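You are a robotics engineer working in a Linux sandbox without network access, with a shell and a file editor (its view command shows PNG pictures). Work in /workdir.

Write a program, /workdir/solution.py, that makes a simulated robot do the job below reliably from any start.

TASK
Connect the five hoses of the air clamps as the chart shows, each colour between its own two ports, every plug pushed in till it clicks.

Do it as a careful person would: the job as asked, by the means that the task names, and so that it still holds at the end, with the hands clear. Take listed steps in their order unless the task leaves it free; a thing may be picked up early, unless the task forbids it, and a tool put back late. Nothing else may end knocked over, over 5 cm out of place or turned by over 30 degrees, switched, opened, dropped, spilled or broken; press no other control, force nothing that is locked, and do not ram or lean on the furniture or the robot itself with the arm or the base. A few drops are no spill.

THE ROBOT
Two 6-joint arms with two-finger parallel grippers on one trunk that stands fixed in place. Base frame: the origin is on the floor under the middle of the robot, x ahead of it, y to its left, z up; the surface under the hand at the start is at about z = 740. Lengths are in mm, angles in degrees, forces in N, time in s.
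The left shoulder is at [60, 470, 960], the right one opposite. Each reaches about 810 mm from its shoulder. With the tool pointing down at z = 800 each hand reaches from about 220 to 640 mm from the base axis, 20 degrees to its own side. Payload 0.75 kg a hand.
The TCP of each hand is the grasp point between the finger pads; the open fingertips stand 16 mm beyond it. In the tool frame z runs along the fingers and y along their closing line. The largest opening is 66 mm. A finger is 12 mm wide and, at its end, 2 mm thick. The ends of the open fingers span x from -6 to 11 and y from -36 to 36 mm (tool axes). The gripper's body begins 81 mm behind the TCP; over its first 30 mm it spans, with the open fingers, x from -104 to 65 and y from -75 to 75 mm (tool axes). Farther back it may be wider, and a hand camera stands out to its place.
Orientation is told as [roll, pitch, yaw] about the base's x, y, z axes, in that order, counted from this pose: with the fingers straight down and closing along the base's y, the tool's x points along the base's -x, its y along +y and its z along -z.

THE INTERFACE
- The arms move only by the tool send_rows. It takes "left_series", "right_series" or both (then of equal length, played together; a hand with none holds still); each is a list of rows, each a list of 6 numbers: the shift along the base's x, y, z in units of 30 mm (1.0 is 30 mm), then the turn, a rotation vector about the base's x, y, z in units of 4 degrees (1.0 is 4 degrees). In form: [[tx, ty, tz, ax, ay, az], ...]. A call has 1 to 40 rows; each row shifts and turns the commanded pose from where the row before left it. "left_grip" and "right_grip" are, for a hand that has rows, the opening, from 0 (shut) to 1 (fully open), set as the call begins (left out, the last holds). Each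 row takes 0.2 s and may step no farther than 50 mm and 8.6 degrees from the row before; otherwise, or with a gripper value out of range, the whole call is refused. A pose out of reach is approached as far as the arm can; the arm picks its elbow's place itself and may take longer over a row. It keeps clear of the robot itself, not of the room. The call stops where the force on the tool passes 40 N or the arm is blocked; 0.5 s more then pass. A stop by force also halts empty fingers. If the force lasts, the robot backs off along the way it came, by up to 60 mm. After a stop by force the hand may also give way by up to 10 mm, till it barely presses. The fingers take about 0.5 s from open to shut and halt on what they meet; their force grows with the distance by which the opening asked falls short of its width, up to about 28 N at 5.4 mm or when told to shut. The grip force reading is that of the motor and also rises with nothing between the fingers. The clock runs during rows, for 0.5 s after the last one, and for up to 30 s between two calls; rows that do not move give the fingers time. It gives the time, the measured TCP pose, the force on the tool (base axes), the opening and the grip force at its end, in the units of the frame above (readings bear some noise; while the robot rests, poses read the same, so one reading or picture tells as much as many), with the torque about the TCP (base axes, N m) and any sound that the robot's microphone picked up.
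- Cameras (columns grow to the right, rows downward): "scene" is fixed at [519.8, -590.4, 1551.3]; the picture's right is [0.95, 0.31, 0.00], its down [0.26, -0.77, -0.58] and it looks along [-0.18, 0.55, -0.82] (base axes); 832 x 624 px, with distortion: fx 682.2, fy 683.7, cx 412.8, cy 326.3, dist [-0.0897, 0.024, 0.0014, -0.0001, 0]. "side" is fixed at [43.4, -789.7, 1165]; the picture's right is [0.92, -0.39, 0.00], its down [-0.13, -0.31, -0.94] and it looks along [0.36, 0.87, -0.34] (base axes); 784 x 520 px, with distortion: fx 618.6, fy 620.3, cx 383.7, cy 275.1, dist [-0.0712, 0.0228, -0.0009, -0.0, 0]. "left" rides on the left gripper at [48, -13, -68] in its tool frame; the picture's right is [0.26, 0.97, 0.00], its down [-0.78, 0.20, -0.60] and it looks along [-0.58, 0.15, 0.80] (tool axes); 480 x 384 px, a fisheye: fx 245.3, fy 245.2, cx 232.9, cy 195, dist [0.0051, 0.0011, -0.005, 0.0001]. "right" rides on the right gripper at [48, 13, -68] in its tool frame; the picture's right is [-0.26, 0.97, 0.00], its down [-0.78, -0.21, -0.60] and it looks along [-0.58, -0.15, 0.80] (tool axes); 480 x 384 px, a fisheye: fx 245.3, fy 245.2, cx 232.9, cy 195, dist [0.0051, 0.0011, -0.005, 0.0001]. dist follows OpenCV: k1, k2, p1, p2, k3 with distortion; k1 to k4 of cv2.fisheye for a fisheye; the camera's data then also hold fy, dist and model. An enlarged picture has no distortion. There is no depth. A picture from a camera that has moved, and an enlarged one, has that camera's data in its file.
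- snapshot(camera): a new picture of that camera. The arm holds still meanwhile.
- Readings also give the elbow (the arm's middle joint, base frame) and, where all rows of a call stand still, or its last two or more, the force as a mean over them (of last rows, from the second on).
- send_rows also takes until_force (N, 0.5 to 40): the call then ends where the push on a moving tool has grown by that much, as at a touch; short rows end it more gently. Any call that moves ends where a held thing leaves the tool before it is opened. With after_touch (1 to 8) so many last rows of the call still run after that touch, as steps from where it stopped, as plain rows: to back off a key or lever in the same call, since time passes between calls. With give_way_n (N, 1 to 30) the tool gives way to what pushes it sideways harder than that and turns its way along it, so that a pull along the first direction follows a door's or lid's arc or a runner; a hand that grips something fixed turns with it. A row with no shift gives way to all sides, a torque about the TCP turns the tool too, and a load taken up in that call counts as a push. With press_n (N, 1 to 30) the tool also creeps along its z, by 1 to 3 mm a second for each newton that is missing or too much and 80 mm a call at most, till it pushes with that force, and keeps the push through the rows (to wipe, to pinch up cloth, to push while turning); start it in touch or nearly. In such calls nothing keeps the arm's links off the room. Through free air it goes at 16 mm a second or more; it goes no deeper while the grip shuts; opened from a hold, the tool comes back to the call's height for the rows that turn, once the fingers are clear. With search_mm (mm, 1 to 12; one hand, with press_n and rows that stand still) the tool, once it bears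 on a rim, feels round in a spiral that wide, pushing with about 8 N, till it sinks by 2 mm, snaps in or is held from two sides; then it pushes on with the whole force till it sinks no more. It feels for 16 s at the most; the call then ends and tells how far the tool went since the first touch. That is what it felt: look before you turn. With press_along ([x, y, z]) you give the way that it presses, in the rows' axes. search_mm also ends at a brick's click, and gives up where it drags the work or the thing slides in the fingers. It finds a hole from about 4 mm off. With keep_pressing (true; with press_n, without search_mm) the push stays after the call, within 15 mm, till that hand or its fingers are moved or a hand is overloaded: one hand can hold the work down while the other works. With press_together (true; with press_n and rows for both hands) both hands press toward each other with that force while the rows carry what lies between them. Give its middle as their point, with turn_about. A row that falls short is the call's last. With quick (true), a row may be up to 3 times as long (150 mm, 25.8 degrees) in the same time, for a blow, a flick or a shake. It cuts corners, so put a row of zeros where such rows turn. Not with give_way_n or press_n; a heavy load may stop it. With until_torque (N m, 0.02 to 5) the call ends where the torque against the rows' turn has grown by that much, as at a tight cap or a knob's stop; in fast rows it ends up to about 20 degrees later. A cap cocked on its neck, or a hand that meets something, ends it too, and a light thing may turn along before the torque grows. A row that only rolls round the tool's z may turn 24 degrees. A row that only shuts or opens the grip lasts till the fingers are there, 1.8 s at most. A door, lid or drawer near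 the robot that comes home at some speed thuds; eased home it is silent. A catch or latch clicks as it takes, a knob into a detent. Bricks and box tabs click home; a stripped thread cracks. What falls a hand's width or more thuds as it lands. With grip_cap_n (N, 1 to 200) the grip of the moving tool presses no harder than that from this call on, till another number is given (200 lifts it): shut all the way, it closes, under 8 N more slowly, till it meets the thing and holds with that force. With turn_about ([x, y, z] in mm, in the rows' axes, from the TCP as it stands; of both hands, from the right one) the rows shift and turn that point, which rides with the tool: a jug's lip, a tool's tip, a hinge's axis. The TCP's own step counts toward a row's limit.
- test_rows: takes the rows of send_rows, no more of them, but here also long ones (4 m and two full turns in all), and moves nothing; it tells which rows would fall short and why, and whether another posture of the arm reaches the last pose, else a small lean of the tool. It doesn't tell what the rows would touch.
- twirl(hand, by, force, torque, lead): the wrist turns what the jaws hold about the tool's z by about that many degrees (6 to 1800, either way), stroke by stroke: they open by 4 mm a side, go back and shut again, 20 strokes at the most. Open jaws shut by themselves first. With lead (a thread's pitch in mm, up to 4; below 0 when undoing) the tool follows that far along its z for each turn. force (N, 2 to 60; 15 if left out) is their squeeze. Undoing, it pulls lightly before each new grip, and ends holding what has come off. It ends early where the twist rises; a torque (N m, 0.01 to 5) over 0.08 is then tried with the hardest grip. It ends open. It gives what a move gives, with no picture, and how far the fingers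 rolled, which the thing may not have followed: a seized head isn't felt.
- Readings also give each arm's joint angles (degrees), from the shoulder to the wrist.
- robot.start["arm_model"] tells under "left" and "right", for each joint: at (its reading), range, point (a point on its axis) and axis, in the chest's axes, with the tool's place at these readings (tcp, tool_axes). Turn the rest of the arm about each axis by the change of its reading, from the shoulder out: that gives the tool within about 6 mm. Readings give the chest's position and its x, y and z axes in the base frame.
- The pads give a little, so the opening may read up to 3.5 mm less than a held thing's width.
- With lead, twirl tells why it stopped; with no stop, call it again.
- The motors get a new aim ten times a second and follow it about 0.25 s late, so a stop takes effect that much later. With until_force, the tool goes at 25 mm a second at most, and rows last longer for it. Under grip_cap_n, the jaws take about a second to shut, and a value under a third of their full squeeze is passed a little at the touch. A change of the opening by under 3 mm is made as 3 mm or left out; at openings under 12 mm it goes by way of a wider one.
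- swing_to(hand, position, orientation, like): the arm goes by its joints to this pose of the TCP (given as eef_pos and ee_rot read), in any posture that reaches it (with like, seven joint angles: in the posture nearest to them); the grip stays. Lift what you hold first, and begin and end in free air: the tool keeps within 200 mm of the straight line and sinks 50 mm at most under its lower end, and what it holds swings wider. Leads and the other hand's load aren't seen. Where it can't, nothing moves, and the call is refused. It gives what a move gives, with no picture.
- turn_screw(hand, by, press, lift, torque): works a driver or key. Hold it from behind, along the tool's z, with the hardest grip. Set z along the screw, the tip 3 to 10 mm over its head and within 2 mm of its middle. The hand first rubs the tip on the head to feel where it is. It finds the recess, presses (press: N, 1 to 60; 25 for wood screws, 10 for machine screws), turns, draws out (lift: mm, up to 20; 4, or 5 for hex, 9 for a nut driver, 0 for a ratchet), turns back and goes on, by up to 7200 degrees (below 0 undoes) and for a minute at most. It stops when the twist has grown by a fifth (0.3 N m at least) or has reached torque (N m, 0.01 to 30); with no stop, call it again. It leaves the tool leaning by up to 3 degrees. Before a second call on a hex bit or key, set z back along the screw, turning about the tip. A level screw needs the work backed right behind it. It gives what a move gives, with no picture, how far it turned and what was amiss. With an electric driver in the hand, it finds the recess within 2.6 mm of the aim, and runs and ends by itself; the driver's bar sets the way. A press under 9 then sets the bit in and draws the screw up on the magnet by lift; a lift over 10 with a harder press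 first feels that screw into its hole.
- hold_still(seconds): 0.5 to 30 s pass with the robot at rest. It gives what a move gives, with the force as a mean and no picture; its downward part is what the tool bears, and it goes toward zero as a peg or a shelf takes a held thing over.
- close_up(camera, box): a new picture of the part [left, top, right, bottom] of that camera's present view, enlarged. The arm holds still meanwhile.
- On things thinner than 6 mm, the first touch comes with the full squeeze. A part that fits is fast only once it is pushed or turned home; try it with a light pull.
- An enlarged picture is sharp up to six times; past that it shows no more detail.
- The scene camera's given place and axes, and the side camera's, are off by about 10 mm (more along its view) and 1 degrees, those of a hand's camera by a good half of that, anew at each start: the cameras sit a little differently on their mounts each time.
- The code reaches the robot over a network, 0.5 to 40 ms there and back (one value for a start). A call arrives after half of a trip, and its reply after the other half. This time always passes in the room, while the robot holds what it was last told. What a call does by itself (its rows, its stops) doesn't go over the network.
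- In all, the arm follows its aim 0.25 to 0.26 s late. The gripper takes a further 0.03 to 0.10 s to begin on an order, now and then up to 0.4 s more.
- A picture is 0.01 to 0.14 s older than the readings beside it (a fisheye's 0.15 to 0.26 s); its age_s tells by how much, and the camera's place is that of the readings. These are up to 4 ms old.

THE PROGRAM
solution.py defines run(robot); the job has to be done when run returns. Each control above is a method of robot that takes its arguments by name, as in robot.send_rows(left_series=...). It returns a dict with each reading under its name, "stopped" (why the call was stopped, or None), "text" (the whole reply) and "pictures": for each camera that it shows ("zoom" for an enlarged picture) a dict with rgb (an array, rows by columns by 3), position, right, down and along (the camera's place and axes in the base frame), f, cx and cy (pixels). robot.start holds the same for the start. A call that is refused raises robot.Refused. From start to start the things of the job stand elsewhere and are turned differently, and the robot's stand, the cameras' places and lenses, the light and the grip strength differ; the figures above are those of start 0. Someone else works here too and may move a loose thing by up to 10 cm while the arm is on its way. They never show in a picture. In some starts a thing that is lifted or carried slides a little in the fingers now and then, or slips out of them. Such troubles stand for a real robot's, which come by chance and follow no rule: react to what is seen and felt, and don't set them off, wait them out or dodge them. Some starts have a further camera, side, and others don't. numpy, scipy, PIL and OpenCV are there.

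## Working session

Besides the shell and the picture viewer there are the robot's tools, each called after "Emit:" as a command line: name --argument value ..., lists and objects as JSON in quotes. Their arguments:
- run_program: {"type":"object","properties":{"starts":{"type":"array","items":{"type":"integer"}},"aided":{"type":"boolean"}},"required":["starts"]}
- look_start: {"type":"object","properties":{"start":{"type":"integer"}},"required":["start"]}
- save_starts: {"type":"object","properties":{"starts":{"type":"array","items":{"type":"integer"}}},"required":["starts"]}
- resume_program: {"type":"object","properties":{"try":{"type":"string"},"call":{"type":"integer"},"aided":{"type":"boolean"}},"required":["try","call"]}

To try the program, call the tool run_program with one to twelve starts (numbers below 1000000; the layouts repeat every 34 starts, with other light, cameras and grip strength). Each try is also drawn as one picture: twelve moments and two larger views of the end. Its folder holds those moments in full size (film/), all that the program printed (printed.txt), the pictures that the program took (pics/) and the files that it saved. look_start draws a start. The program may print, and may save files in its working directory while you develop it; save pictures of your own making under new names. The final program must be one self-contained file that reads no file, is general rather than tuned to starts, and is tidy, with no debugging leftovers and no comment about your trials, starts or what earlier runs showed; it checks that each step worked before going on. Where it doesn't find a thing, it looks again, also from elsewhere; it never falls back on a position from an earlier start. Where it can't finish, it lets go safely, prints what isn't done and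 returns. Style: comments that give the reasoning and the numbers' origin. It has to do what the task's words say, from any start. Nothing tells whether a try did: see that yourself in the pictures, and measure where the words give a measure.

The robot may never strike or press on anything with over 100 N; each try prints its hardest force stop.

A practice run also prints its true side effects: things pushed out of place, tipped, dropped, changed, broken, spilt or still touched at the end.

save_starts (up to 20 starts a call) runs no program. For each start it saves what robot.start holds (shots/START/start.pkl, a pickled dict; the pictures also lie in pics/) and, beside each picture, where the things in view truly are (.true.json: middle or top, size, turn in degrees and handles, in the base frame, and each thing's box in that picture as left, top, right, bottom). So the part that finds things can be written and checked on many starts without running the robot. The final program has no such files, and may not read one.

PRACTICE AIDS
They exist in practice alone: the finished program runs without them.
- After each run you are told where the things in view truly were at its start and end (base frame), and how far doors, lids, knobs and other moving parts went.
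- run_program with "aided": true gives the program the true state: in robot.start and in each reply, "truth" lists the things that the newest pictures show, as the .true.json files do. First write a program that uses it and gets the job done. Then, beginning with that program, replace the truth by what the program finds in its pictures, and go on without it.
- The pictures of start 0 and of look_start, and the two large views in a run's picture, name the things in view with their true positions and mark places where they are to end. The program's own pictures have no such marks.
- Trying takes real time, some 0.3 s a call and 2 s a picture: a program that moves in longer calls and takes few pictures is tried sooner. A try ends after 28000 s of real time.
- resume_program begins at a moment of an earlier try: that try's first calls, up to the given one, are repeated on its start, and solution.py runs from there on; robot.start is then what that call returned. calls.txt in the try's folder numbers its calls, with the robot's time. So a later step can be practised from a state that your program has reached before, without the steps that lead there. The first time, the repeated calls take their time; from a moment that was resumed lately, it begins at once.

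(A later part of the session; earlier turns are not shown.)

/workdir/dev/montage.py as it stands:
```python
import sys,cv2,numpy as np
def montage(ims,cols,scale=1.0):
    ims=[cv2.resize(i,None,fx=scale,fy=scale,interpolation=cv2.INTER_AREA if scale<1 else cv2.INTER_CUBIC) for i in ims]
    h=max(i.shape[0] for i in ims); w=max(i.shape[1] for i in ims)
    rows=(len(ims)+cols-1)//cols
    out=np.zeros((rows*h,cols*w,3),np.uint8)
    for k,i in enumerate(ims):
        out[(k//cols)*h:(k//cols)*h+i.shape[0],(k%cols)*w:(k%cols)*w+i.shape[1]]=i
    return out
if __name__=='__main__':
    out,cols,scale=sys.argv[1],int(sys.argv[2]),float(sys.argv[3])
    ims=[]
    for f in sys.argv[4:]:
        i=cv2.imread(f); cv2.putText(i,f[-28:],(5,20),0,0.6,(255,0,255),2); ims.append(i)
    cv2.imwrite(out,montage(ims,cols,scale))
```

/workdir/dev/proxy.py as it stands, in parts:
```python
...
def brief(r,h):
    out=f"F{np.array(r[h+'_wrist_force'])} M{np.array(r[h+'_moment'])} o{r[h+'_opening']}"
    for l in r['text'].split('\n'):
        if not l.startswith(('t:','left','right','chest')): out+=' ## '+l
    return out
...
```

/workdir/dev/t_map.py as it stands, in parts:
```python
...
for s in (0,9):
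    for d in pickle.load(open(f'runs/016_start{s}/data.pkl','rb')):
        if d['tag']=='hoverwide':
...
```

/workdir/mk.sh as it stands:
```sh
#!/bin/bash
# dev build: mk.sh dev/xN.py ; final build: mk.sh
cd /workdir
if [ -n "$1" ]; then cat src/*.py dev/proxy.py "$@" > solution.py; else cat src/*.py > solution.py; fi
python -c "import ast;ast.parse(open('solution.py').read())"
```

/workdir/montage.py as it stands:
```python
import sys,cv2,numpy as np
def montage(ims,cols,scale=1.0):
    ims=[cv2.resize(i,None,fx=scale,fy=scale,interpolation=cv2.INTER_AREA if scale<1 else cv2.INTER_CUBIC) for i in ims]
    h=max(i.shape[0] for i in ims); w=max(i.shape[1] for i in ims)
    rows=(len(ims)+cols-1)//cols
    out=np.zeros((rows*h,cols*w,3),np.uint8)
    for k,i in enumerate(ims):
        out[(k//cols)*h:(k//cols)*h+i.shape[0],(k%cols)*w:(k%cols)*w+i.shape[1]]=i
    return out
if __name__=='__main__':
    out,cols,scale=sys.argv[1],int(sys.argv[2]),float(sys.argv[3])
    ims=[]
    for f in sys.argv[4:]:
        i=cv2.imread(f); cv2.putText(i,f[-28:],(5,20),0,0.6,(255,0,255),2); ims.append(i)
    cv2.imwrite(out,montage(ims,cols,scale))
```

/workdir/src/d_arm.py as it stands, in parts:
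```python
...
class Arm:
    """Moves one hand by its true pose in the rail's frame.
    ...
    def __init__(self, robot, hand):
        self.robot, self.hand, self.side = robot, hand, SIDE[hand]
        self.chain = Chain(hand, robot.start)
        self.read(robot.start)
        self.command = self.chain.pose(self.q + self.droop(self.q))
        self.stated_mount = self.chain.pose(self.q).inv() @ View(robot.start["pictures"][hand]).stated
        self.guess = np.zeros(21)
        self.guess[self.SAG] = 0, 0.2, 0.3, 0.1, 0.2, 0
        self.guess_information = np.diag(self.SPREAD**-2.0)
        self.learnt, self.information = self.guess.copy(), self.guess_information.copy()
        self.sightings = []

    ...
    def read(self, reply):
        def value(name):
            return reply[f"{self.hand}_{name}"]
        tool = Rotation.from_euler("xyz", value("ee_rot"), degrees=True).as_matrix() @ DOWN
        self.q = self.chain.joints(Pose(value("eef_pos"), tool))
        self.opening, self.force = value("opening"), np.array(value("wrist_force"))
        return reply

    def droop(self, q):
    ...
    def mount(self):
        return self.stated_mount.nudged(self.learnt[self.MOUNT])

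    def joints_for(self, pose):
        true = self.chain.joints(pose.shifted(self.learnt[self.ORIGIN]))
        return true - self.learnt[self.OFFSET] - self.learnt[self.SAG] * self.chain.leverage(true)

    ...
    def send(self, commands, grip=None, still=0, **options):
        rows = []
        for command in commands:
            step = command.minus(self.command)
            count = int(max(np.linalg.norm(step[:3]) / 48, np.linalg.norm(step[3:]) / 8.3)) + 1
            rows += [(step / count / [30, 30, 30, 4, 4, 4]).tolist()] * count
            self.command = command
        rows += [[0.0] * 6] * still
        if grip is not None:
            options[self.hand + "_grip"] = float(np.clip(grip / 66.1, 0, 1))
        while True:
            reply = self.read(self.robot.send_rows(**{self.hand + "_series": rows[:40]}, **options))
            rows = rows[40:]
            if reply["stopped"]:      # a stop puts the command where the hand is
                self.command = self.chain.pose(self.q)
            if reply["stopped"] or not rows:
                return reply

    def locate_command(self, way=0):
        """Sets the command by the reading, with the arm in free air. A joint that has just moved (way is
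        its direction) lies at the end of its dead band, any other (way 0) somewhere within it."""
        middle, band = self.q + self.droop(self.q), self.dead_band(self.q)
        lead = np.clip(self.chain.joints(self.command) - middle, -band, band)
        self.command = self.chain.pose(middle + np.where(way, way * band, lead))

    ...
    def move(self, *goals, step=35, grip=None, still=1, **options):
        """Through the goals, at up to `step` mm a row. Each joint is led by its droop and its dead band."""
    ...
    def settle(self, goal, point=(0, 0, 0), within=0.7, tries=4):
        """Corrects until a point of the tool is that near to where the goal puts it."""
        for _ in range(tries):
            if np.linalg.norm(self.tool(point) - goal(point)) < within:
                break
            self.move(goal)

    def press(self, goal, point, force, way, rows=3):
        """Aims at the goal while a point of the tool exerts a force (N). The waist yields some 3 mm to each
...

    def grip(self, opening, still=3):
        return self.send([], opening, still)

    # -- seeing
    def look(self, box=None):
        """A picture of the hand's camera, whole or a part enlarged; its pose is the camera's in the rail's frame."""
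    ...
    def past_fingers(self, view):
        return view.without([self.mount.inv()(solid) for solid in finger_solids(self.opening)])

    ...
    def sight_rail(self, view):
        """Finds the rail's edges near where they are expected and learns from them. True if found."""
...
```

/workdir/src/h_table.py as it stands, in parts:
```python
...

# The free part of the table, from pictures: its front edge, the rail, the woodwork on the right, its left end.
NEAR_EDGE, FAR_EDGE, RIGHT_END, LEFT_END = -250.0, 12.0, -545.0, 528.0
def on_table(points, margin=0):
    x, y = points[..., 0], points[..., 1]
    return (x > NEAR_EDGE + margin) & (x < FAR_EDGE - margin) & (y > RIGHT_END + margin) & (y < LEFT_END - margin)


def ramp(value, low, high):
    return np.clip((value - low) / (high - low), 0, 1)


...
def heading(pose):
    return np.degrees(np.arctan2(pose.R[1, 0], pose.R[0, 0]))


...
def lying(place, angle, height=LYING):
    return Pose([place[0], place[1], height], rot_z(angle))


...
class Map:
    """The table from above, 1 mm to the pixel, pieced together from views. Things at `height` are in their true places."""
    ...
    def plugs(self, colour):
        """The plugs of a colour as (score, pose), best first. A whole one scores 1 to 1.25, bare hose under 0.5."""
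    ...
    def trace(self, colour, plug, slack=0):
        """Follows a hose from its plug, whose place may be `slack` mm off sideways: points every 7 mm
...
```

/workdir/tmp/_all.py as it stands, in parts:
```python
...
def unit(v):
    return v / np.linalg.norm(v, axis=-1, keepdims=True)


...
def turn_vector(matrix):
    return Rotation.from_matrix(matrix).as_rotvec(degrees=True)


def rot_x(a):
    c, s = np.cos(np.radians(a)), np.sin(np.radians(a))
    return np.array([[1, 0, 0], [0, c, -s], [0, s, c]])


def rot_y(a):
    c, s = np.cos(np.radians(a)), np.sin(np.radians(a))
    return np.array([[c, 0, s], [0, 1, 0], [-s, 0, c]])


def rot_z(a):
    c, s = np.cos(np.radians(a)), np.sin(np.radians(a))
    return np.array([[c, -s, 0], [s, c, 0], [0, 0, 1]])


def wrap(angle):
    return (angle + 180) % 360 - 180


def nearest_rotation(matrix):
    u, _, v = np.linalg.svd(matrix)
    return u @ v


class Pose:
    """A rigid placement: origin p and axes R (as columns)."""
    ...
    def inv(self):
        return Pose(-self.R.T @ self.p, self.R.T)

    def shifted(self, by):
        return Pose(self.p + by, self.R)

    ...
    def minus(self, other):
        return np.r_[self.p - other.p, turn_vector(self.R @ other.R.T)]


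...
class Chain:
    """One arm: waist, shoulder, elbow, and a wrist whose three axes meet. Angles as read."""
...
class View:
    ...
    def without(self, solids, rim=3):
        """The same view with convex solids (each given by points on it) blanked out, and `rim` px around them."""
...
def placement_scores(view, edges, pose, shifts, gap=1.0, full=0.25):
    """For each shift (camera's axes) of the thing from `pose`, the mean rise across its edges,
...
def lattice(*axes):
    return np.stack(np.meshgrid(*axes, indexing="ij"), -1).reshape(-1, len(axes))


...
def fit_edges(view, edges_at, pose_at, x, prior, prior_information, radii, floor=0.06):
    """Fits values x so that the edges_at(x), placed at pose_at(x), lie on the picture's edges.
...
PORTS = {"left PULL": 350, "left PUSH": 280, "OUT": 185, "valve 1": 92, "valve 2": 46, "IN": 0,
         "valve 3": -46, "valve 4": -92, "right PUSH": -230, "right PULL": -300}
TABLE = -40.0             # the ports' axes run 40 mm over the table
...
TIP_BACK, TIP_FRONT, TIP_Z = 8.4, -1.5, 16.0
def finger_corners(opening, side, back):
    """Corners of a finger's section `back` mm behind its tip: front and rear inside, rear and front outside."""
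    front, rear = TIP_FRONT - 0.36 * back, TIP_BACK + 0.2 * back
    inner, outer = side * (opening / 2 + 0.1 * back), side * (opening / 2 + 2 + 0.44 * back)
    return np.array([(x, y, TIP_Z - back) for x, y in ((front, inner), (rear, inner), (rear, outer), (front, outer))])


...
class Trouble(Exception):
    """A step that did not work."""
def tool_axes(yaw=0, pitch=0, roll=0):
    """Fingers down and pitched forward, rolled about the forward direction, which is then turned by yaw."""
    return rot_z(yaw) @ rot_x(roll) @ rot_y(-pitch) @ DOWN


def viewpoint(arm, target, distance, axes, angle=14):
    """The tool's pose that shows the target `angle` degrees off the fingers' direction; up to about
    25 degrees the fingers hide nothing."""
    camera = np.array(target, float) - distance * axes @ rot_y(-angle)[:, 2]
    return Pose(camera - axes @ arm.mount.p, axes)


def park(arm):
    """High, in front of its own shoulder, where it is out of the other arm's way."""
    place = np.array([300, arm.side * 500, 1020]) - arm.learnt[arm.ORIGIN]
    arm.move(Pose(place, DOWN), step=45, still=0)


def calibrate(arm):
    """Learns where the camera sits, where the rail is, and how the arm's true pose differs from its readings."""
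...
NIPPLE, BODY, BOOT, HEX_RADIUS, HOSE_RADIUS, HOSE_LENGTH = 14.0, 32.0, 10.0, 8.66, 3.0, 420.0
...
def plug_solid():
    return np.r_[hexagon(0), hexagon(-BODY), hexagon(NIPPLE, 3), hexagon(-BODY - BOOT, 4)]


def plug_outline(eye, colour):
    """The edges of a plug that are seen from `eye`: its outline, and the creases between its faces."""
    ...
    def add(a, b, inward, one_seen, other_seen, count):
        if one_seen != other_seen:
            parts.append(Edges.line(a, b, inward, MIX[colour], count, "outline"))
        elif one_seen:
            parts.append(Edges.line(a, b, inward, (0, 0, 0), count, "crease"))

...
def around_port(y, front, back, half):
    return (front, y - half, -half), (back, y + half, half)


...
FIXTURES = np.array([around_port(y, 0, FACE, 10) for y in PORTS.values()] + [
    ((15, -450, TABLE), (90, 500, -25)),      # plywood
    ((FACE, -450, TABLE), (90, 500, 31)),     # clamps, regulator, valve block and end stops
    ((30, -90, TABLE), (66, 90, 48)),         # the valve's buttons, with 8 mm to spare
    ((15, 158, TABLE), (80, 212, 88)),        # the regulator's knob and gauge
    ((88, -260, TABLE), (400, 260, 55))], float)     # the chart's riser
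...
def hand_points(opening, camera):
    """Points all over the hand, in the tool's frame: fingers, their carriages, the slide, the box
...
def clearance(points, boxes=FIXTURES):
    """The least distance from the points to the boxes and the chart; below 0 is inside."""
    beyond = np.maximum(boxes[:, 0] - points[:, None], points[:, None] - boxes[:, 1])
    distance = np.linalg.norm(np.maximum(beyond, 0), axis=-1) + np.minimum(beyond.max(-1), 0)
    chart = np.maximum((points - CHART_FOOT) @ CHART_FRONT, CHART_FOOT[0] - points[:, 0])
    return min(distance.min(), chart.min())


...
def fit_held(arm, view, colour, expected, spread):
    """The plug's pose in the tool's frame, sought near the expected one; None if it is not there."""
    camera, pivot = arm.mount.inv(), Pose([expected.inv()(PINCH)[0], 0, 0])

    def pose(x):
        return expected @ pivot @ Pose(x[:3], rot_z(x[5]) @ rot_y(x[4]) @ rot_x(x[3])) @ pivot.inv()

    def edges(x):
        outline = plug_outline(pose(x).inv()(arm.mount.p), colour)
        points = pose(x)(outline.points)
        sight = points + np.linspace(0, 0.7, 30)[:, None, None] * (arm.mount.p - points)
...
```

View /workdir/tmp/a.png

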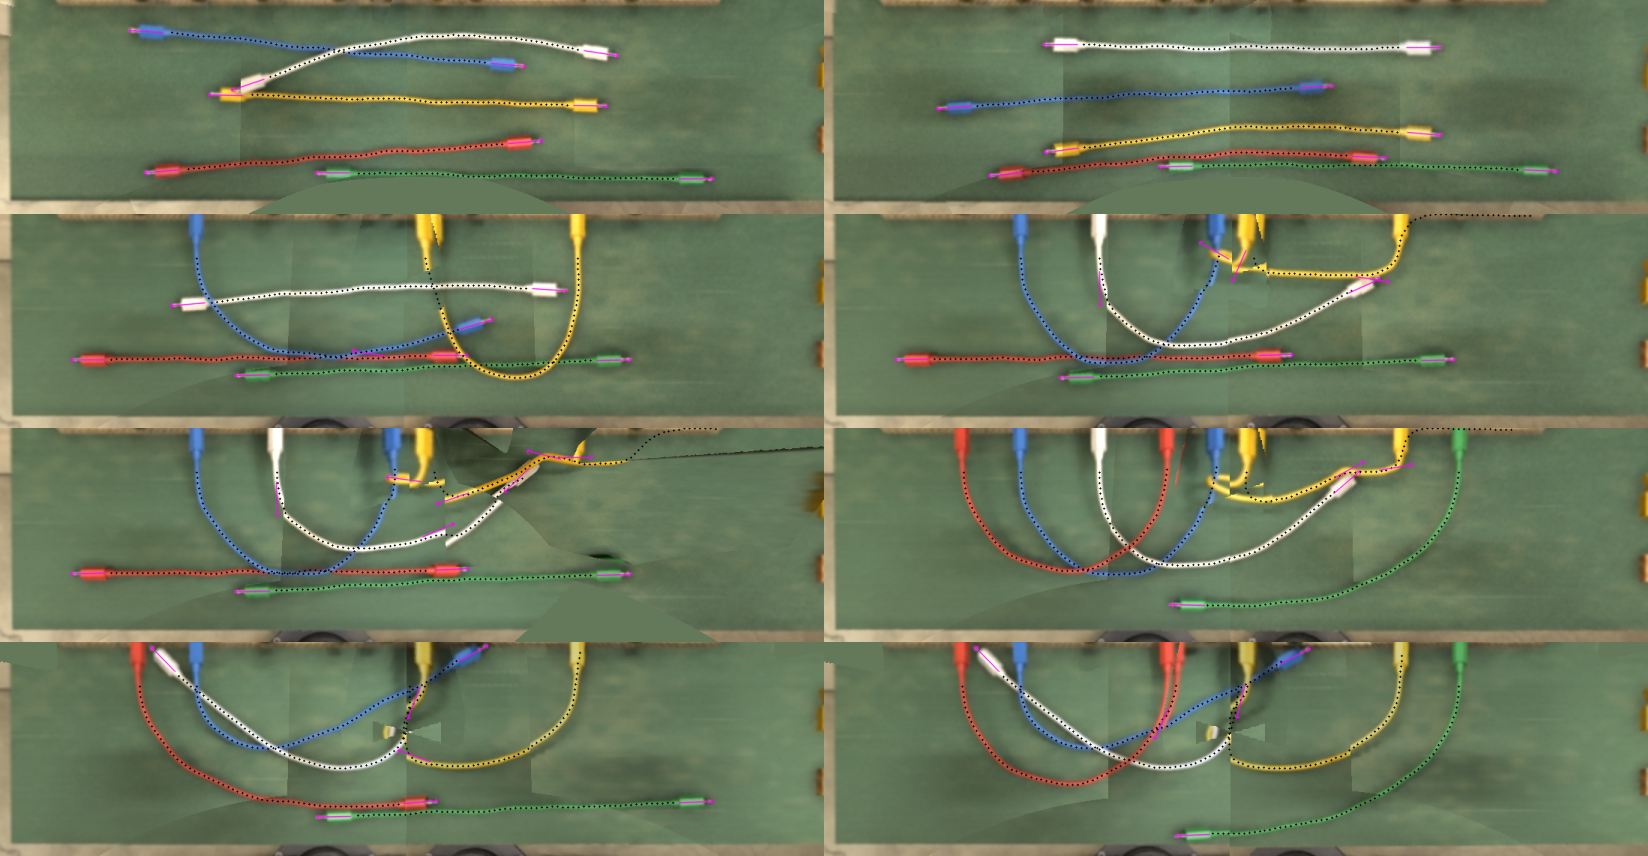

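```bash
cd /workdir && cat >> src/h_table.py <<'EOF'


class Hose:
    """What a map shows of one hose. End 0 goes to the left one of its ports, end 1 to the right one.
    `plugs` are the ends' poses where they lie loose and in sight; `line` runs from the middle of plug 0
    to that of plug 1 in steps of 7 mm."""

    def __init__(self, table, colour, ports, seated):
        self.colour, self.ports, self.plugs = colour, ports, [None, None]
        fixed = [port for port in ports if port in seated]
        # A connected plug is 33 mm over the map's plane, which shifts it by up to 30 mm in the map.
        found = [(score, plug) for score, plug in table.plugs(colour)
                 if not any(abs(plug.p[1] - port) < 35 and plug.p[0] > -35 and abs(heading(plug)) < 40 for port in fixed)]
        if not fixed and not found:
            raise Trouble(f"the {colour} hose was not found")
        first = lying((0, fixed[0]), 0) if fixed else found.pop(0)[1]
        path = table.trace(colour, first, 24 if fixed else 0)
        beyond = 7 * np.arange(1, 5)[:, None]
        self.line = np.r_[path[0] + beyond[::-1] * first.R[:2, 0], path, path[-1] + beyond * unit(path[-1] - path[-3])]
        # Hose that is doubled at a seam of the map can score 0.85, so a doubtful plug has to lie at the hose's end.
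        score, second = max(((score + 0.2 * (np.linalg.norm(plug.p[:2] - self.line[-1]) < 60), plug) for score, plug in found),
                            key=lambda pair: pair[0], default=(0, None))
        self.plugs = [None if fixed else first, second if score > 0.95 else None]
        far = self.line[-1] if self.plugs[1] is None else second.p
        if fixed[0] == ports[1] if fixed else first.p[1] < far[1]:
            self.plugs, self.line = self.plugs[::-1], self.line[::-1]
EOF
python - <<'EOF'
s=open('/workdir/src/d_arm.py').read()
s=s.replace('''        self.opening, self.force = value("opening"), np.array(value("wrist_force"))
''','''        self.opening, self.force = value("opening"), np.array(value("wrist_force"))
        self.clicks += "snap" in (reply.get("heard") or "")
''').replace('''        self.chain = Chain(hand, robot.start)
''','''        self.chain, self.clicks = Chain(hand, robot.start), 0
''').replace('''    def grip(self, opening, still=3):
        return self.send([], opening, still)
''','''    def grip(self, opening, still=3, **options):
        return self.send([], opening, still, **options)
''')
open('/workdir/src/d_arm.py','w').write(s)
EOF
cat > src/i_handle.py <<'EOF'


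# -------------------------------------------------------- planning the grips

FORWARD, UP = np.array([1.0, 0, 0]), np.array([0, 0, 1.0])
TIP = np.array([NIPPLE, 0, 0])       # of the plug
PINCH = np.array([3.5, 0, 10.5])     # the tool's point that comes on the plug's axis: mid-pad, 5.5 mm from the tip
STRADDLE = 24.0                      # opening over a plug: 3 mm to spare on each side of its corners
HOSE_STRADDLE = 16.0


def tool_on(spot, pitch, lean, opening):
    """The tool's pose that pinches something lying along x at the origin of `spot`, as deep as the table allows."""
    axes = spot.R @ tool_axes(0, pitch, lean)
    tool = Pose(spot.p - axes @ PINCH, axes)
    lowest = tool(np.r_[finger_corners(opening, 1, 0), finger_corners(opening, -1, 0)])[:, 2].min()
    return tool.shifted(axes[:, 2] * min(0, (lowest - TABLE) / -axes[2, 2]))


def tool_for(held, tip, yaw=0, roll=0):
    """The tool's pose that puts the tip of the held plug there, level and headed `yaw`, the hand rolled about it."""
    axis = held.R[:, 0]
    across = unit(np.array([0, 1.0, 0]) - axis[1] * axis)
    axes = rot_z(yaw) @ rot_x(roll) @ np.array([axis, across, np.cross(axis, across)])
    return Pose(np.asarray(tip) - axes @ held(TIP), axes)


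def strain(arm, tool, opening, boxes, gap=3):
    """How awkward a pose is, from 0 up; infinite if it is out of reach or nearer than `gap` to a box."""
    ease = arm.ease(tool)
    if ease <= 0:
        return np.inf
    room = clearance(tool(hand_points(opening, arm.mount.p)), boxes)
    return np.inf if room < gap else 3 * max(0, 1 - ease) ** 2 + max(0, 1 - (room - gap) / 6) ** 2


def followable(arm, route):
    """Whether the arm can go through these poses without its wrist unwinding on the way."""
    joints = np.array([arm.joints_for(pose) for pose in route])
    return np.abs(np.diff(joints, axis=0)).max() < 80 and min(arm.ease(pose) for pose in route) > -0.4


def best_roll(arm, held, port, boxes):
    """The cost of the roll about the held plug that suits a port best, and that roll."""
    return min((strain(arm, tool_for(held, (NIPPLE, port, 0), 0, roll), STRADDLE, boxes, 1) + (roll / 40) ** 2
                + 100 * (arm.ease(tool_for(held, (-50, port, 30), 0, roll)) < 0), roll)
               for roll in arm.side * np.array([10, 0, -10, -20, -30]))


def route_to_port(held, start, end, port, roll):
    """Tool poses from `start` to 50 mm before a port, in stages of up to 80 mm, high enough to pass over
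    connected hoses. A left end turns clockwise toward the rail and a right end the other way, as the
    finished loop runs; the opposite way round would wind a curl into the hose."""
    outward = -90 if end else 90
    yaw = outward + wrap(heading(start @ held) - outward)
    first = start(held(TIP))
    lean = turn_vector(rot_z(-yaw) @ start.R @ tool_for(held, first).R.T)[0]
    first = np.array([min(first[0], -40), first[1], 15, yaw, lean])
    last = np.array([-50, port, 30, 0, roll])
    count = int(max(np.linalg.norm((last - first)[:3]) / 80, abs(yaw) / 45)) + 1
    return [start] + [tool_for(held, stage[:3], *stage[3:]) for stage in np.linspace(first, last, count + 1)]


def route_over_table(start, spot, goal, height):
    """Tool poses that carry what is pinched at `spot` to `goal`, that high over the table, in stages of up to 80 mm."""
    first, last = np.r_[spot.p[:2], heading(spot)], np.r_[goal.p[:2], heading(spot) + wrap(heading(goal) - heading(spot))]
    count = int(np.linalg.norm((last - first)[:2]) / 80) + 1
    grip = spot.inv() @ start
    return ([start] + [lying(stage, stage[2], spot.p[2] + height) @ grip for stage in np.linspace(first, last, count + 1)]
            + [lying(last, last[2], spot.p[2] + 2) @ grip])


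class Plan:
    """A way to take hold of something: by which arm, where, and how the hand is pitched and leans."""

    def __init__(self, cost, arm=None, spot=None, pitch=0, lean=0, goal=None, by_plug=True):
        self.cost, self.arm, self.spot, self.pitch, self.lean = cost, arm, spot, pitch, lean
        self.goal, self.by_plug = goal, by_plug


def plan_connection(arms, plug, end, port, boxes):
    """The best grip that serves both where the plug lies and at its port. A pitch of 20 degrees keeps the
    port in the camera's sight; more reaches farther. The nearer arm can push harder."""
    best, spot = Plan(50), plug @ Pose([-18, 0, 0])
    for arm in arms:
        lever = (port + arm.learnt[arm.ORIGIN][1] - arm.chain.shoulder[1]) / 350
        for pitch, lean in lattice([20, 30, 10, 40], [0, -15, 15]):
            tool = tool_on(spot, pitch, lean, STRADDLE)
            cost = lever**2 + ((pitch - 20) / 15) ** 2 + (lean / 12) ** 2 + strain(arm, tool, STRADDLE, boxes)
            if cost < best.cost:
                held = tool.inv() @ plug
                at_port, roll = best_roll(arm, held, port, boxes)
                if cost + at_port < best.cost and followable(arm, route_to_port(held, tool, end, port, roll)):
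                    best = Plan(cost + at_port, arm, spot, pitch, lean)
    return best if best.arm else None


def plan_drag(arms, table, hose, end, limit, anchored, boxes, shunned):
    """The best way to draw one end's plug to a clear place near its port, with y under `limit`: by the other
    plug or by the hose itself. A hose slides like a rope: the last 150 mm before the hand swing
    round, and the rest follows in its own track."""
    line = hose.line[::-1] if end else hose.line
    last = len(line) - 1
    room = cv2.distanceTransform((table.others(hose.colour) < 0.4).astype(np.uint8), cv2.DIST_L2, 3)
    goals = lattice(np.arange(-210, -59, 15.0), np.arange(RIGHT_END + 38, LEFT_END - 38, 12.0))
    grips = [(k, lying(line[k], np.degrees(np.arctan2(*(line[k + 1] - line[k - 1])[::-1])), TABLE + HOSE_RADIUS))
             for k in range(8, last - (20 if anchored else 7), 3)      # a connected hose is in the air for 110 mm
             if table.at(table.shares[hose.colour], line[k - 1:k + 2]).min() > 0.5 and on_table(line[k], 4)]
    if hose.plugs[1 - end] is not None:
        grips.append((last, hose.plugs[1 - end] @ Pose([-18, 0, 0])))
    options = []
    for k, spot in grips:
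        here, join = spot.p[:2], max(k - 22, 0)
        pull = goals - line[join]
        angle = np.degrees(np.arctan2(pull[:, 1], pull[:, 0]))
        drawn = np.linalg.norm(pull, axis=1) - np.linalg.norm(here - line[join])
        plug = (np.stack([np.interp(drawn / 7, np.arange(join + 1), line[:join + 1, i]) for i in (0, 1)], 1)
                + np.maximum(drawn - 7 * join, 0)[:, None] * unit(pull + 1e-6))
        cost = (((plug[:, 1] - hose.ports[end]) / 120) ** 2 + np.maximum(plug[:, 1] - limit + 8, 0) / 6
                + 8 * ramp(plug[:, 0], -85, 0) + 8 * ramp(plug[:, 0], -205, -260) + 3 * ramp(table.at(room, plug), 40, 10)
                + 1.5 * ramp(goals[:, 0], -110, -60) + 1.5 * ramp(goals[:, 0], -170, -220) + 3 * ramp(table.at(room, goals), 40, 10)
                + 3 * ramp(table.at(room, here), 20, 6) + (wrap(angle - heading(spot)) / 50) ** 2 + (drawn / 400) ** 2
                + shunned(hose.colour, spot))
        possible = (drawn > 35) & (np.abs(wrap(angle - heading(spot))) < 70)
        if k < last:      # the rest of the hose is pushed together, or pulled where its plug is connected
            span, new_span = np.linalg.norm(here - line[-1]), np.linalg.norm(goals - line[-1], axis=1)
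            cost += 1 + k / 30 + np.maximum(span - new_span, 0) / 100
            possible &= new_span < max(span, 7 * (last - k) - 60 * anchored)
        options += [(cost[i], k, spot, lying(goals[i], angle[i], spot.p[2]))
                    for i in np.flatnonzero(possible)[np.argsort(cost[possible])[:25]]]
    best = Plan(np.inf)
    for cost, k, spot, goal in sorted(options, key=lambda option: option[0])[:250]:
        if cost >= best.cost:
            break
        opening = STRADDLE if k == last else HOSE_STRADDLE
        for arm in arms:
            for back, lean in lattice([0] if k == last else [0, 180], [0, -15, 15, -30, 30]):
                about = Pose(R=rot_z(back))
                tool = tool_on(spot @ about, 15, lean, opening)
                total = cost + (lean / (15 if k == last else 20)) ** 2
                total += strain(arm, tool, opening, boxes) if total < best.cost else 0
                if total < best.cost:
                    route = route_over_table(tool, spot @ about, goal @ about, 40)
                    total += strain(arm, route[-1], opening, boxes)
                    if total < best.cost and followable(arm, route):
                        best = Plan(total, arm, spot @ about, 15, lean, goal @ about, k == last)
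    return best if best.arm else None
EOF
cat > src/j_hands.py <<'EOF'


# ------------------------------------------------------- taking and plugging in

def hover(arm, colour, tool, opening):
    """Goes over the tool's pose and gives a close map of what lies there."""
    arm.move(tool.shifted(150 * UP), tool.shifted(70 * UP), grip=opening)
    return Map([arm.past_fingers(arm.look())], tool.p[:2] - 90, tool.p[:2] + 90)


def close_on(arm, tool, force):
    arm.move(tool.shifted(25 * UP))
    arm.move(tool, step=8)
    arm.settle(tool, tries=2)
    say("   at", arm.tool.minus(tool))
    arm.grip(0, 6, grip_cap_n=force)
    say("   opening", arm.opening)


def holds_plug(arm):
    """A plug's body reads 14 mm across its flats and 16 across its corners."""
    return 12.5 < arm.opening < 17.5


def holds_hose(arm):
    return 2 < arm.opening < 8


def let_go(arm):
    """Opens a little and draws the fingers out upward."""
    arm.grip(STRADDLE)
    arm.locate_command()
    tool = arm.tool
    arm.move(tool.shifted(-25 * tool.R[:, 2]), tool.shifted(-40 * tool.R[:, 2] + [-15, 0, 70]), step=20, still=0)


def take_plug(plan, colour, boxes):
    """Grips the plug where a close look shows it, on a part that nothing lies across. Gives its pose in the hand."""
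    arm = plan.arm
    near = hover(arm, colour, tool_on(plan.spot, plan.pitch, plan.lean, STRADDLE), STRADDLE)
    # Seen from behind, as here, a plug appears 2.5 mm too far forward.
    plug = next((plug @ Pose([-2.5, 0, 0]) for _, plug in near.plugs(colour)
                 if np.linalg.norm(plug([-20, 0, 0]) - plan.spot.p) < 20 and plug.R[:, 0] @ plan.spot.R[:, 0] > 0.9), None)
    if plug is None:
        raise Trouble(f"the {colour} plug is not where it was seen")
    others = near.others(colour)
    cover, along = min((near.at(others, plug(lattice(along + np.arange(-8, 8.1, 2), np.arange(-12, 12.1, 2), [0]))).mean()
                        + abs(along + 18) / 200, along) for along in (-18, -22, -14, -26, -10))
    say("   hover", (plan.spot.inv() @ plug).p, "cover %.2f" % cover, along)
    tool = tool_on(plug @ Pose([along, 0, 0]), plan.pitch, plan.lean, STRADDLE)
    if cover > 0.3 or not np.isfinite(strain(arm, tool, STRADDLE, boxes, 1)):
        raise Trouble(f"there is no room for the fingers at the {colour} plug")
    close_on(arm, tool, 200)
    if not holds_plug(arm):
        raise Trouble(f"the fingers missed the {colour} plug")
    held = arm.tool.inv() @ plug
    # Closing has centred the plug and squared it to the pads.
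    return Pose(held.p * [1, 0, 1], nearest_rotation(held.R * [[1, 0, 1], [0, 1, 0], [1, 0, 1]]))


def take_hose(plan, colour):
    """Pinches the hose where a close look shows it; 14 N hold it without crushing it."""
    arm = plan.arm
    near = hover(arm, colour, tool_on(plan.spot, plan.pitch, plan.lean, HOSE_STRADDLE), HOSE_STRADDLE)
    across = np.arange(-14, 14.1, 0.5)
    share = cv2.GaussianBlur(near.shares[colour], (0, 0), 2)
    profile = near.at(share, plan.spot(lattice([-6, 0, 6], across, [0]))).reshape(3, -1).mean(0)
    say("   hover hose", across[profile.argmax()], "%.2f" % profile.max())
    if profile.max() < 0.4:
        raise Trouble(f"the {colour} hose is not where it was seen")
    spot = plan.spot @ Pose([0, across[profile.argmax()], 0])
    close_on(arm, tool_on(spot, plan.pitch, plan.lean, HOSE_STRADDLE).shifted(-UP), 14)
    if not holds_hose(arm):
        raise Trouble(f"the fingers missed the {colour} hose")


def carry(arm, route, holds):
    """Follows a route stage by stage. Where the hose catches, the soft arm falls behind long before the pull
    does harm; then it goes back the way it came."""
    for k, stage in enumerate(route[1:]):
        stopped = arm.move(stage, step=28, still=0)["stopped"]
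        lag = np.linalg.norm(arm.tool.p - stage.p)
        say("   stage lag %.1f" % lag, arm.force, arm.opening, stopped)
        if not holds(arm):
            raise Trouble("the hose slipped from the fingers")
        if stopped or lag > 14:
            arm.move(*route[k::-1], step=20)
            raise Trouble("the hose caught on something")


def fit_held(arm, view, colour, expected):
    """The plug's pose in the tool's frame, sought near the expected one; None if it is not there.
    The pads fix it sideways, but it can slide and pivot between them."""
    camera, pivot = arm.mount.inv(), Pose([expected.inv()(PINCH)[0], 0, 0])

    def pose(x):
        return expected @ pivot @ Pose(x[:3], rot_z(x[5]) @ rot_y(x[4]) @ rot_x(x[3])) @ pivot.inv()

    def edges(x):
        outline = plug_outline(pose(x).inv()(arm.mount.p), colour)
        points = pose(x)(outline.points)
        sight = points + np.linspace(0, 0.7, 30)[:, None, None] * (arm.mount.p - points)
        back = TIP_Z - sight[..., 2]
        in_finger = ((back > 0) & (sight[..., 0] > TIP_FRONT - 0.36 * back - 0.7) & (sight[..., 0] < TIP_BACK + 0.2 * back + 0.7)
                     & (np.abs(sight[..., 1]) > arm.opening / 2 + 0.1 * back - 0.5))
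        return outline[~in_finger.any(0)]

    shifts = lattice(np.arange(-10, 10.1), [0], np.arange(-6, 6.1, 0.5))
    best = -1, None
    for roll, pitch in lattice(np.arange(-30, 30, 6), np.arange(-16, 17, 4)):
        x = np.array([0, 0, 0, roll, pitch, 0.0])
        scores = placement_scores(view, edges(x), camera @ pose(x), shifts @ (camera @ expected).R.T, 2)
        if scores.max() > best[0]:
            best = scores.max(), np.r_[shifts[scores.argmax()], x[3:]]
    fit = fit_edges(view, edges, lambda x: camera @ pose(x), best[1], np.r_[0, 0, 0, best[1][3], 0, 0],
                    np.diag(np.array([5, 0.5, 3, 20, 8, 1.5])**-2.0), (5, 3, 2, 2))
    say("   held", "%.2f" % best[0], fit.x, "%.2f" % fit.met.mean(), arm.opening)
    return pose(fit.x * [1, 1, 1, 0, 1, 1]) if fit.met.mean() > 0.45 else None


def aim_at_port(arm, colour, held, port, roll):
    """From 22 mm before the port, sees how the plug sits in the hand and just where the rail is."""
    arm.move(tool_for(held, (-22, port, 0), 0, roll), step=10)
    if not holds_plug(arm):
        raise Trouble("the hose slipped from the fingers")
    view = arm.look((130, 100, 350, 300))
    held = fit_held(arm, view, colour, held) or held
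    hidden = [arm.mount.inv()(held(plug_solid()))]
    found = arm.sight_rail(arm.past_fingers(view).without(hidden))
    found2 = found or arm.sight_rail(arm.past_fingers(arm.look()).without(hidden))
    say("   sight", found, found2)
    return held


def push_home(arm, held, mouth, roll):
    """Feeds the plug into the mouth and pushes ever harder until it clicks. Gives how deep the tip got.
    In the port the tip is 8 mm deep at 8 N; on the rim it reads 3 mm at the most."""
    tip, clicks = held(TIP), arm.clicks

    def aim(depth):
        return tool_for(held, mouth + depth * FORWARD, 0, roll)

    for depth in (-13, -7, -3):
        arm.move(aim(depth), step=5)
    say("   near", arm.tool(tip) - mouth)
    force = 0
    while force <= 24 and arm.clicks == clicks and holds_plug(arm):
        reply = arm.press(aim(min(depth + 4, NIPPLE)), tip, force * FORWARD, FORWARD)
        gain, depth = arm.tool(tip)[0] - depth, arm.tool(tip)[0]
        say("   push", force, arm.tool(tip) - mouth, brief(reply, arm.hand))
        if reply["stopped"] or gain < 1.5 and force >= 8 and depth < 5.5:
            break
        if gain < 1.5:
            force += 4 if force < 16 else 2
    if depth > 5.5 and arm.clicks == clicks and holds_plug(arm):
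        # Friction counts toward the arm's force limit, which may stop a slow push short; a brisk one gets farther.
        reply = arm.press(aim(NIPPLE), tip, 30 * FORWARD, FORWARD, 2)
        say("   shove", arm.tool(tip) - mouth, brief(reply, arm.hand))
    arm.press(arm.tool, tip, 0 * FORWARD, 0 * FORWARD, 4)
    return depth
EOF
cat > src/k_job.py <<'EOF'


# ------------------------------------------------------------------ the job

# The chart's connections, left port first. The hoses are connected in this order, from left to right.
CHART = {"red": ("left PULL", "valve 1"), "blue": ("left PUSH", "valve 2"), "white": ("OUT", "IN"),
         "yellow": ("valve 3", "right PUSH"), "green": ("valve 4", "right PULL")}
ENDS = {colour: [PORTS[name] for name in names] for colour, names in CHART.items()}


def left_limit(colour):
    """How far left a hose's left plug may lie when it is taken up. Each finished loop lies on the loose hoses,
    and a plug carried back over a loop that its hose runs under would hook the two together.
    The table lets the right plug be drawn no farther than leaves the left one at y = -25."""
    earlier = [port for name in list(ENDS)[:list(ENDS).index(colour)] for port in ENDS[name]]
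    return max(min([port - 25 for port in earlier if port > ENDS[colour][0]], default=LEFT_END), -25)


class Job:
    def __init__(self, robot):
        self.arms = [Arm(robot, hand) for hand in ("right", "left")]
        self.seated = set()       # the ports (their y) whose plugs have clicked
        self.failures = []        # colour and place of grips that came to nothing
        self.looks = 0

    def boxes(self):
        return np.array([*FIXTURES, *(around_port(port, -BODY - BOOT, 0, 9) for port in self.seated)])

    def failed_at(self, colour, spot):
        return sum(name == colour and np.linalg.norm(place - spot.p) < 15 for name, place in self.failures)

    def use(self, arm):
        for other in self.arms:
            if other is not arm:
                park(other)

    def survey(self):
        """Each hand looks down on the near and the far part of its half of the table, each time from a little elsewhere."""
        self.looks += 1
        aside, views = (0, 30, -30)[self.looks % 3], []
        for arm in self.arms:
            for x, y, pitch in ((-200, 160, -8), (-100, 280, 8)):
                arm.move(viewpoint(arm, (x, arm.side * (y + aside), TABLE), 360, tool_axes(0, pitch), 9),
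                         step=45, grip=66.1, still=1)
                views.append(arm.past_fingers(arm.look()))
        return Map(views)

    def drag(self, table, hose, end):
        colour = hose.colour
        plan = plan_drag(self.arms, table, hose, end, LEFT_END if end else left_limit(colour), hose.ports[1 - end] in self.seated,
                         self.boxes(), lambda name, spot: 4 * self.failed_at(name, spot))
        if plan is None:
            raise Trouble(f"the {colour} hose cannot be reached")
        arm = plan.arm
        say("DRAG", colour, end, arm.hand, "plug" if plan.by_plug else "hose", plan.spot.p[:2], "->", plan.goal.p[:2],
            "lean", plan.lean, "cost %.1f" % plan.cost)
        self.use(arm)
        try:
            if plan.by_plug:
                take_plug(plan, colour, self.boxes())
            else:
                take_hose(plan, colour)
            carry(arm, route_over_table(arm.tool, plan.spot, plan.goal, 40 if plan.by_plug else 25),
                  holds_plug if plan.by_plug else holds_hose)
        except Trouble:
            self.failures.append((colour, plan.spot.p))
            raise
        finally:
            let_go(arm)

    def connect(self, plan, colour, end):
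        arm, port = plan.arm, ENDS[colour][end]
        say("CONNECT", colour, port, arm.hand, plan.spot.p[:2], round(heading(plan.spot)), "pitch", plan.pitch, "lean", plan.lean,
            "cost %.1f" % plan.cost)
        self.use(arm)
        self.failures.append((colour, plan.spot.p))
        try:
            held = take_plug(plan, colour, self.boxes())
            _, roll = best_roll(arm, held, port, self.boxes())
            route = route_to_port(held, arm.tool, end, port, roll)
            carry(arm, route, holds_plug)
            clicks = arm.clicks
            for aside, up in ((0, 0), (0, 0), (0, 1.5), (0, -1.5), (1.5, 0), (-1.5, 0)):
                held = aim_at_port(arm, colour, held, port, roll)
                cost, roll = best_roll(arm, held, port, self.boxes())
                if not np.isfinite(cost):
                    break
                depth = push_home(arm, held, np.array([0, port + aside, up]), roll)
                if arm.clicks > clicks:
                    self.seated.add(port)
                    return
                arm.locate_command()
            arm.move(route[-1], step=15)
            arm.move(*route[::-1], step=25)
            raise Trouble(f"the {colour} plug did not go in")
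        finally:
            let_go(arm)

    def work_on(self, colour, end, only_clear=False):
        """Connects one end, or with only_clear just draws it to its own side."""
        for _ in range(8):
            port = ENDS[colour][end]
            if port in self.seated:
                return
            try:
                table = self.survey()
                hose = Hose(table, colour, ENDS[colour], self.seated)
                plug = hose.plugs[end]
                watch(self, table, hose, end)
                in_place = end == 1 or (hose.line[0] if plug is None else plug([-14, 0, 0]))[1] < left_limit(colour) + 20
                if only_clear and in_place:
                    return
                plan = None
                if in_place and plug is not None and self.failed_at(colour, plug @ Pose([-18, 0, 0])) < 2:
                    plan = plan_connection(self.arms, plug, end, port, self.boxes())
                if plan:
                    self.connect(plan, colour, end)
                else:
                    self.drag(table, hose, end)
            except Trouble as trouble:
                say("TROUBLE", trouble)

    def run(self):
        for arm in self.arms:
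            self.use(arm)
            calibrate(arm)
        for colour in ("yellow", "green"):
            self.work_on(colour, 0, only_clear=True)
        for colour in CHART:
            for end in (0, 1):
                self.work_on(colour, end)
        for arm in self.arms:
            park(arm)
EOF
cat > dev/x9.py <<'EOF'
DATA=[]; MAPS=[]
_look=Arm.look
def _logged_look(a,box=None):
    v=_look(a,box); r=a.robot.last
    if len(a.sightings)>=4: DATA.append(dict(hand=a.hand,pic=r['pictures']['zoom' if box else a.hand],cam=(v.pose.p,v.pose.R),tool=(a.tool.p,a.tool.R),opening=a.opening,truth=r.get('truth'),line=LINES[0],O=a.learnt[a.ORIGIN].copy(),box=box))
    return v
Arm.look=_logged_look
LINES=[0]; _say=say
def say(*a):
    LINES[0]+=1; _say(*a)
def _pix(m,p): return (int(round((m.seen.shape[0]-1-(p[1]-m.low[1])))),int(round((m.seen.shape[1]-1-(p[0]-m.low[0])))))
def watch(job,m,hose,end):
    im=np.ascontiguousarray(np.clip(np.exp(m.logs)*[110,130,100]-10,0,255).astype('u1')[...,::-1].transpose(1,0,2)[::-1,::-1])
    for p in hose.line[::2]: cv2.circle(im,_pix(m,p),1,(0,0,0),-1)
    for k,q in enumerate(hose.plugs):
        if q is not None: cv2.arrowedLine(im,_pix(m,q([-32,0,0])),_pix(m,q([14,0,0])),(255,0,255) if k==end else (0,0,0),1,cv2.LINE_AA)
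    cv2.putText(im,f'{len(MAPS)} {hose.colour} {end}',(5,270),0,.9,(255,255,255),2); MAPS.append(im)
    say('MAP',len(MAPS)-1,hose.colour,end,[None if q is None else q.p[:2].round().tolist() for q in hose.plugs],'calls',len(job.arms[0].robot.log))
def experiment(robot):
    job=Job(robot); t=time.time()
    try: job.run()
    finally:
        print('seated',len(job.seated),'maps',len(MAPS),'real %.0f'%(time.time()-t))
        pickle.dump(DATA,open('data.pkl','wb')); robot.log=[l for l in robot.log if l[0]=='send_rows']
        for k,im in enumerate(MAPS): cv2.imwrite(f'map{k:02d}.jpg',im)
EOF
./mk.sh dev/x9.py
```

```text
(no output)
```

Emit:
run_program --starts '[0,9]'

```text
start 0: the program ran to its end; ended at 728 s after 511 calls; force stops 1, the hardest at 40 N; side effects: none; picture: runs/017_start0/film.png
truly, at the start (base frame, mm): green air hose middle [317.0, -69.0, 744.0]; green hose plug middle [308.0, 167.0, 747.0], turned -44.0 degrees; green hose plug middle [327.0, -305.0, 747.0], turned 23.0 degrees; red air hose middle [330.0, 148.0, 744.0]; red hose plug middle [327.0, 384.0, 747.0], turned -35.0 degrees; red hose plug middle [332.0, -88.0, 747.0], turned -88.0 degrees; yellow air hose middle [448.0, -116.0, 744.0]; yellow hose plug middle [485.0, 117.0, 747.0], turned 136.0 degrees; yellow hose plug middle [411.0, -349.0, 747.0], turned 114.0 degrees; blue air hose middle [421.0, 107.0, 746.0]; blue hose plug middle [456.0, 340.0, 747.0], turned 71.0 degrees; blue hose plug middle [375.0, -124.0, 747.0], turned -20.0 degrees; white air hose middle [421.0, 16.0, 745.0]; white hose plug middle [402.0, 251.0, 747.0], turned 4.0 degrees; white hose plug middle [421.0, -219.0, 747.0], turned 178.0 degrees; hose chart middle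 [693.0, -35.0, 963.0], turned -90.0 degrees
truly, at the end (base frame, mm): green air hose middle [374.0, -231.0, 760.0]; green hose plug middle [490.0, -127.0, 780.0], turned 78.0 degrees; green hose plug middle [490.0, -335.0, 779.0], turned 106.0 degrees; red air hose middle [380.0, 186.0, 766.0]; red hose plug middle [490.0, 315.0, 780.0], turned 86.0 degrees; red hose plug middle [490.0, 57.0, 780.0], turned 114.0 degrees; yellow air hose middle [370.0, -173.0, 762.0]; yellow hose plug middle [489.0, -81.0, 780.0], turned 88.0 degrees; yellow hose plug middle [489.0, -265.0, 780.0], turned 93.0 degrees; blue air hose middle [375.0, 129.0, 763.0]; blue hose plug middle [490.0, 245.0, 780.0], turned 86.0 degrees; blue hose plug middle [488.0, 11.0, 780.0], turned -91.0 degrees; white air hose middle [370.0, 60.0, 760.0]; white hose plug middle [490.0, 150.0, 780.0], turned -89.0 degrees; white hose plug middle [490.0, -35.0, 779.0], turned -91.0 degrees; wooden riser middle [335.0, -640.0, 746.0], turned -90.0 degrees
seated 10 maps 16 real 672

start 9: the program ran to its end; ended at 753 s after 512 calls; force stops 2, the hardest at 40 N; side effects: none; picture: runs/017_start9/film.png
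truly, at the start (base frame, mm): green air hose middle [299.0, -177.0, 744.0]; green hose plug middle [289.0, 59.0, 747.0], turned -49.0 degrees; green hose plug middle [308.0, -413.0, 747.0], turned 23.0 degrees; red air hose middle [336.0, -6.0, 744.0]; red hose plug middle [352.0, 230.0, 747.0], turned -40.0 degrees; red hose plug middle [320.0, -241.0, 747.0], turned -3.0 degrees; yellow air hose middle [463.0, -110.0, 746.0]; yellow hose plug middle [506.0, 122.0, 747.0], turned 170.0 degrees; yellow hose plug middle [431.0, -344.0, 747.0], turned -8.0 degrees; blue air hose middle [464.0, 123.0, 744.0]; blue hose plug middle [468.0, 358.0, 747.0], turned 7.0 degrees; blue hose plug middle [478.0, -112.0, 747.0], turned 44.0 degrees; white air hose middle [426.0, -10.0, 746.0]; white hose plug middle [494.0, 216.0, 748.0], turned -16.0 degrees; white hose plug middle [342.0, -230.0, 747.0], turned 159.0 degrees; hose chart middle [693.0, -35.0, 963.0], turned -90.0 degrees
truly, at the end (base frame, mm): green air hose middle [373.0, -231.0, 760.0]; green hose plug middle [489.0, -127.0, 780.0], turned -57.0 degrees; green hose plug middle [489.0, -335.0, 780.0], turned 88.0 degrees; red air hose middle [379.0, 186.0, 766.0]; red hose plug middle [489.0, 315.0, 780.0], turned 85.0 degrees; red hose plug middle [490.0, 57.0, 780.0], turned -142.0 degrees; yellow air hose middle [371.0, -173.0, 764.0]; yellow hose plug middle [490.0, -81.0, 780.0], turned 90.0 degrees; yellow hose plug middle [490.0, -265.0, 780.0], turned 90.0 degrees; blue air hose middle [377.0, 130.0, 759.0]; blue hose plug middle [490.0, 245.0, 780.0], turned 89.0 degrees; blue hose plug middle [490.0, 11.0, 779.0], turned -94.0 degrees; white air hose middle [370.0, 59.0, 763.0]; white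 hose plug middle [490.0, 150.0, 780.0], turned -89.0 degrees; white hose plug middle [490.0, -35.0, 780.0], turned -89.0 degrees; wooden riser middle [334.0, -656.0, 746.0], turned -80.0 degrees
seated 10 maps 16 real 746
```

```bash
cd /workdir && cat > dev/maps.py <<'EOF'
import sys,glob,cv2
from montage import montage
run=sys.argv[1]; sel=[int(a) for a in sys.argv[2:]]
F=sorted(glob.glob(f'/workdir/runs/{run}/map*.jpg')); F=[F[k] for k in sel] if sel else F
k=.48 if len(F)>8 else .7
cv2.imwrite('/workdir/tmp/a.png',montage([cv2.resize(cv2.imread(f),None,fx=k,fy=k,interpolation=cv2.INTER_AREA) for f in F],3 if len(F)>8 else 2))
EOF
python dev/maps.py 017_start9; grep -v "push\|stage\| at \|opening\|near\|held\|sight True\|hover \[" runs/017_start9/dev.txt | cut -c1-150; grep -h "shove\|stopped in" runs/017_start*/dev.txt | cut -c1-220
```

```text
MAP 0 yellow 0 [[1.0, 164.0], [-72.0, -324.0]] calls 37
DRAG yellow 0 right hose [ -51.15 -145.72] -> [-180. -435.] lean 0 cost 4.7
   hover hose -1.0 0.85
MAP 1 yellow 0 [[-86.0, -126.0], None] calls 61
MAP 2 green 0 [[-213.0, 106.0], [-193.0, -393.0]] calls 69
DRAG green 0 right plug [-193.37 -375.5 ] -> [-120. -495.] lean 0 cost 1.7
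MAP 3 green 0 [[-212.0, -19.0], [-120.0, -516.0]] calls 91
MAP 4 red 0 [[-149.0, 280.0], [-180.0, -221.0]] calls 99
CONNECT red 350 left [-149.94  262.25] 87 pitch 20 lean 0 cost 0.3
MAP 5 red 1 [None, [-193.0, -24.0]] calls 134
CONNECT red 92 left [-195.2    -5.75] -83 pitch 20 lean 0 cost 1.4
   sight False False
MAP 6 blue 0 [[-32.0, 305.0], None] calls 172
CONNECT blue 280 left [-32.51 286.66] 87 pitch 20 lean -15 cost 2.0
   sight False False
MAP 7 blue 1 [None, [-96.0, -123.0]] calls 208
CONNECT blue 46 right [-100.37 -105.79] -77 pitch 20 lean 0 cost 2.0
MAP 8 white 0 [[-17.0, 295.0], [-187.0, -160.0]] calls 254
DRAG white 0 left hose [-57.37 237.39] -> [-120.  189.] lean 0 cost 2.9
   hover hose 1.0 0.79
MAP 9 white 0 [[-74.0, 247.0], [-177.0, -206.0]] calls 275
CONNECT white 185 left [-87.29 235.11] 43 pitch 20 lean 0 cost 0.8
   sight False False
MAP 10 white 1 [None, [-177.0, -206.0]] calls 310
CONNECT white 0 right [-180.66 -188.46] -78 pitch 20 lean 0 cost 1.6
MAP 11 yellow 0 [[-129.0, -105.0], None] calls 348
CONNECT yellow -46 right [-129.71 -123.27] 88 pitch 20 lean 0 cost 1.4
MAP 12 yellow 1 [None, [-173.0, -436.0]] calls 383
CONNECT yellow -230 right [-173.97 -418.08] -87 pitch 20 lean 0 cost 0.4
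MAP 13 green 0 [[-242.0, 28.0], [-132.0, -461.0]] calls 424
DRAG green 0 right plug [-135.04 -443.07] -> [-105. -507.] lean 0 cost 2.3
MAP 14 green 0 [[-217.0, -33.0], [-99.0, -526.0]] calls 445
CONNECT green -92 right [-212.81  -50.12] 105 pitch 20 lean 0 cost 1.0
   sight False True
MAP 15 green 1 [None, [-116.0, -477.0]] calls 483
CONNECT green -300 right [-122.52 -459.65] -70 pitch 20 lean 0 cost 0.4
   push 16 [12.08  0.48 -0.09] F[ 4.4  4.1 -0.1] M[ 0.14 -0.04  0.06] o15.7 ## heard: snap ## stops so far: 1, the hardest at 40 N ## stopped in row 3 (right hand): the force on the tool passed its limit at 40 N (the rea
   push 18 [ 7.83  1.16 -2.37] F[1.  0.5 1.1] M[ 0.15  0.01 -0.04] o14.0 ## stops so far: 1, the hardest at 40 N ## stopped in row 3 (right hand): the force on the tool passed its limit at 40 N (the readings are from aft
   shove [14.69  0.4   0.23] F[-4.4 -6.3 -1.2] M[ 0.13 -0.06  0.04] o14.0 ## heard: snap ## stops so far: 2, the hardest at 40 N ## stopped in row 4 (right hand): the force on the tool passed its limit at 40 N (the readi
```

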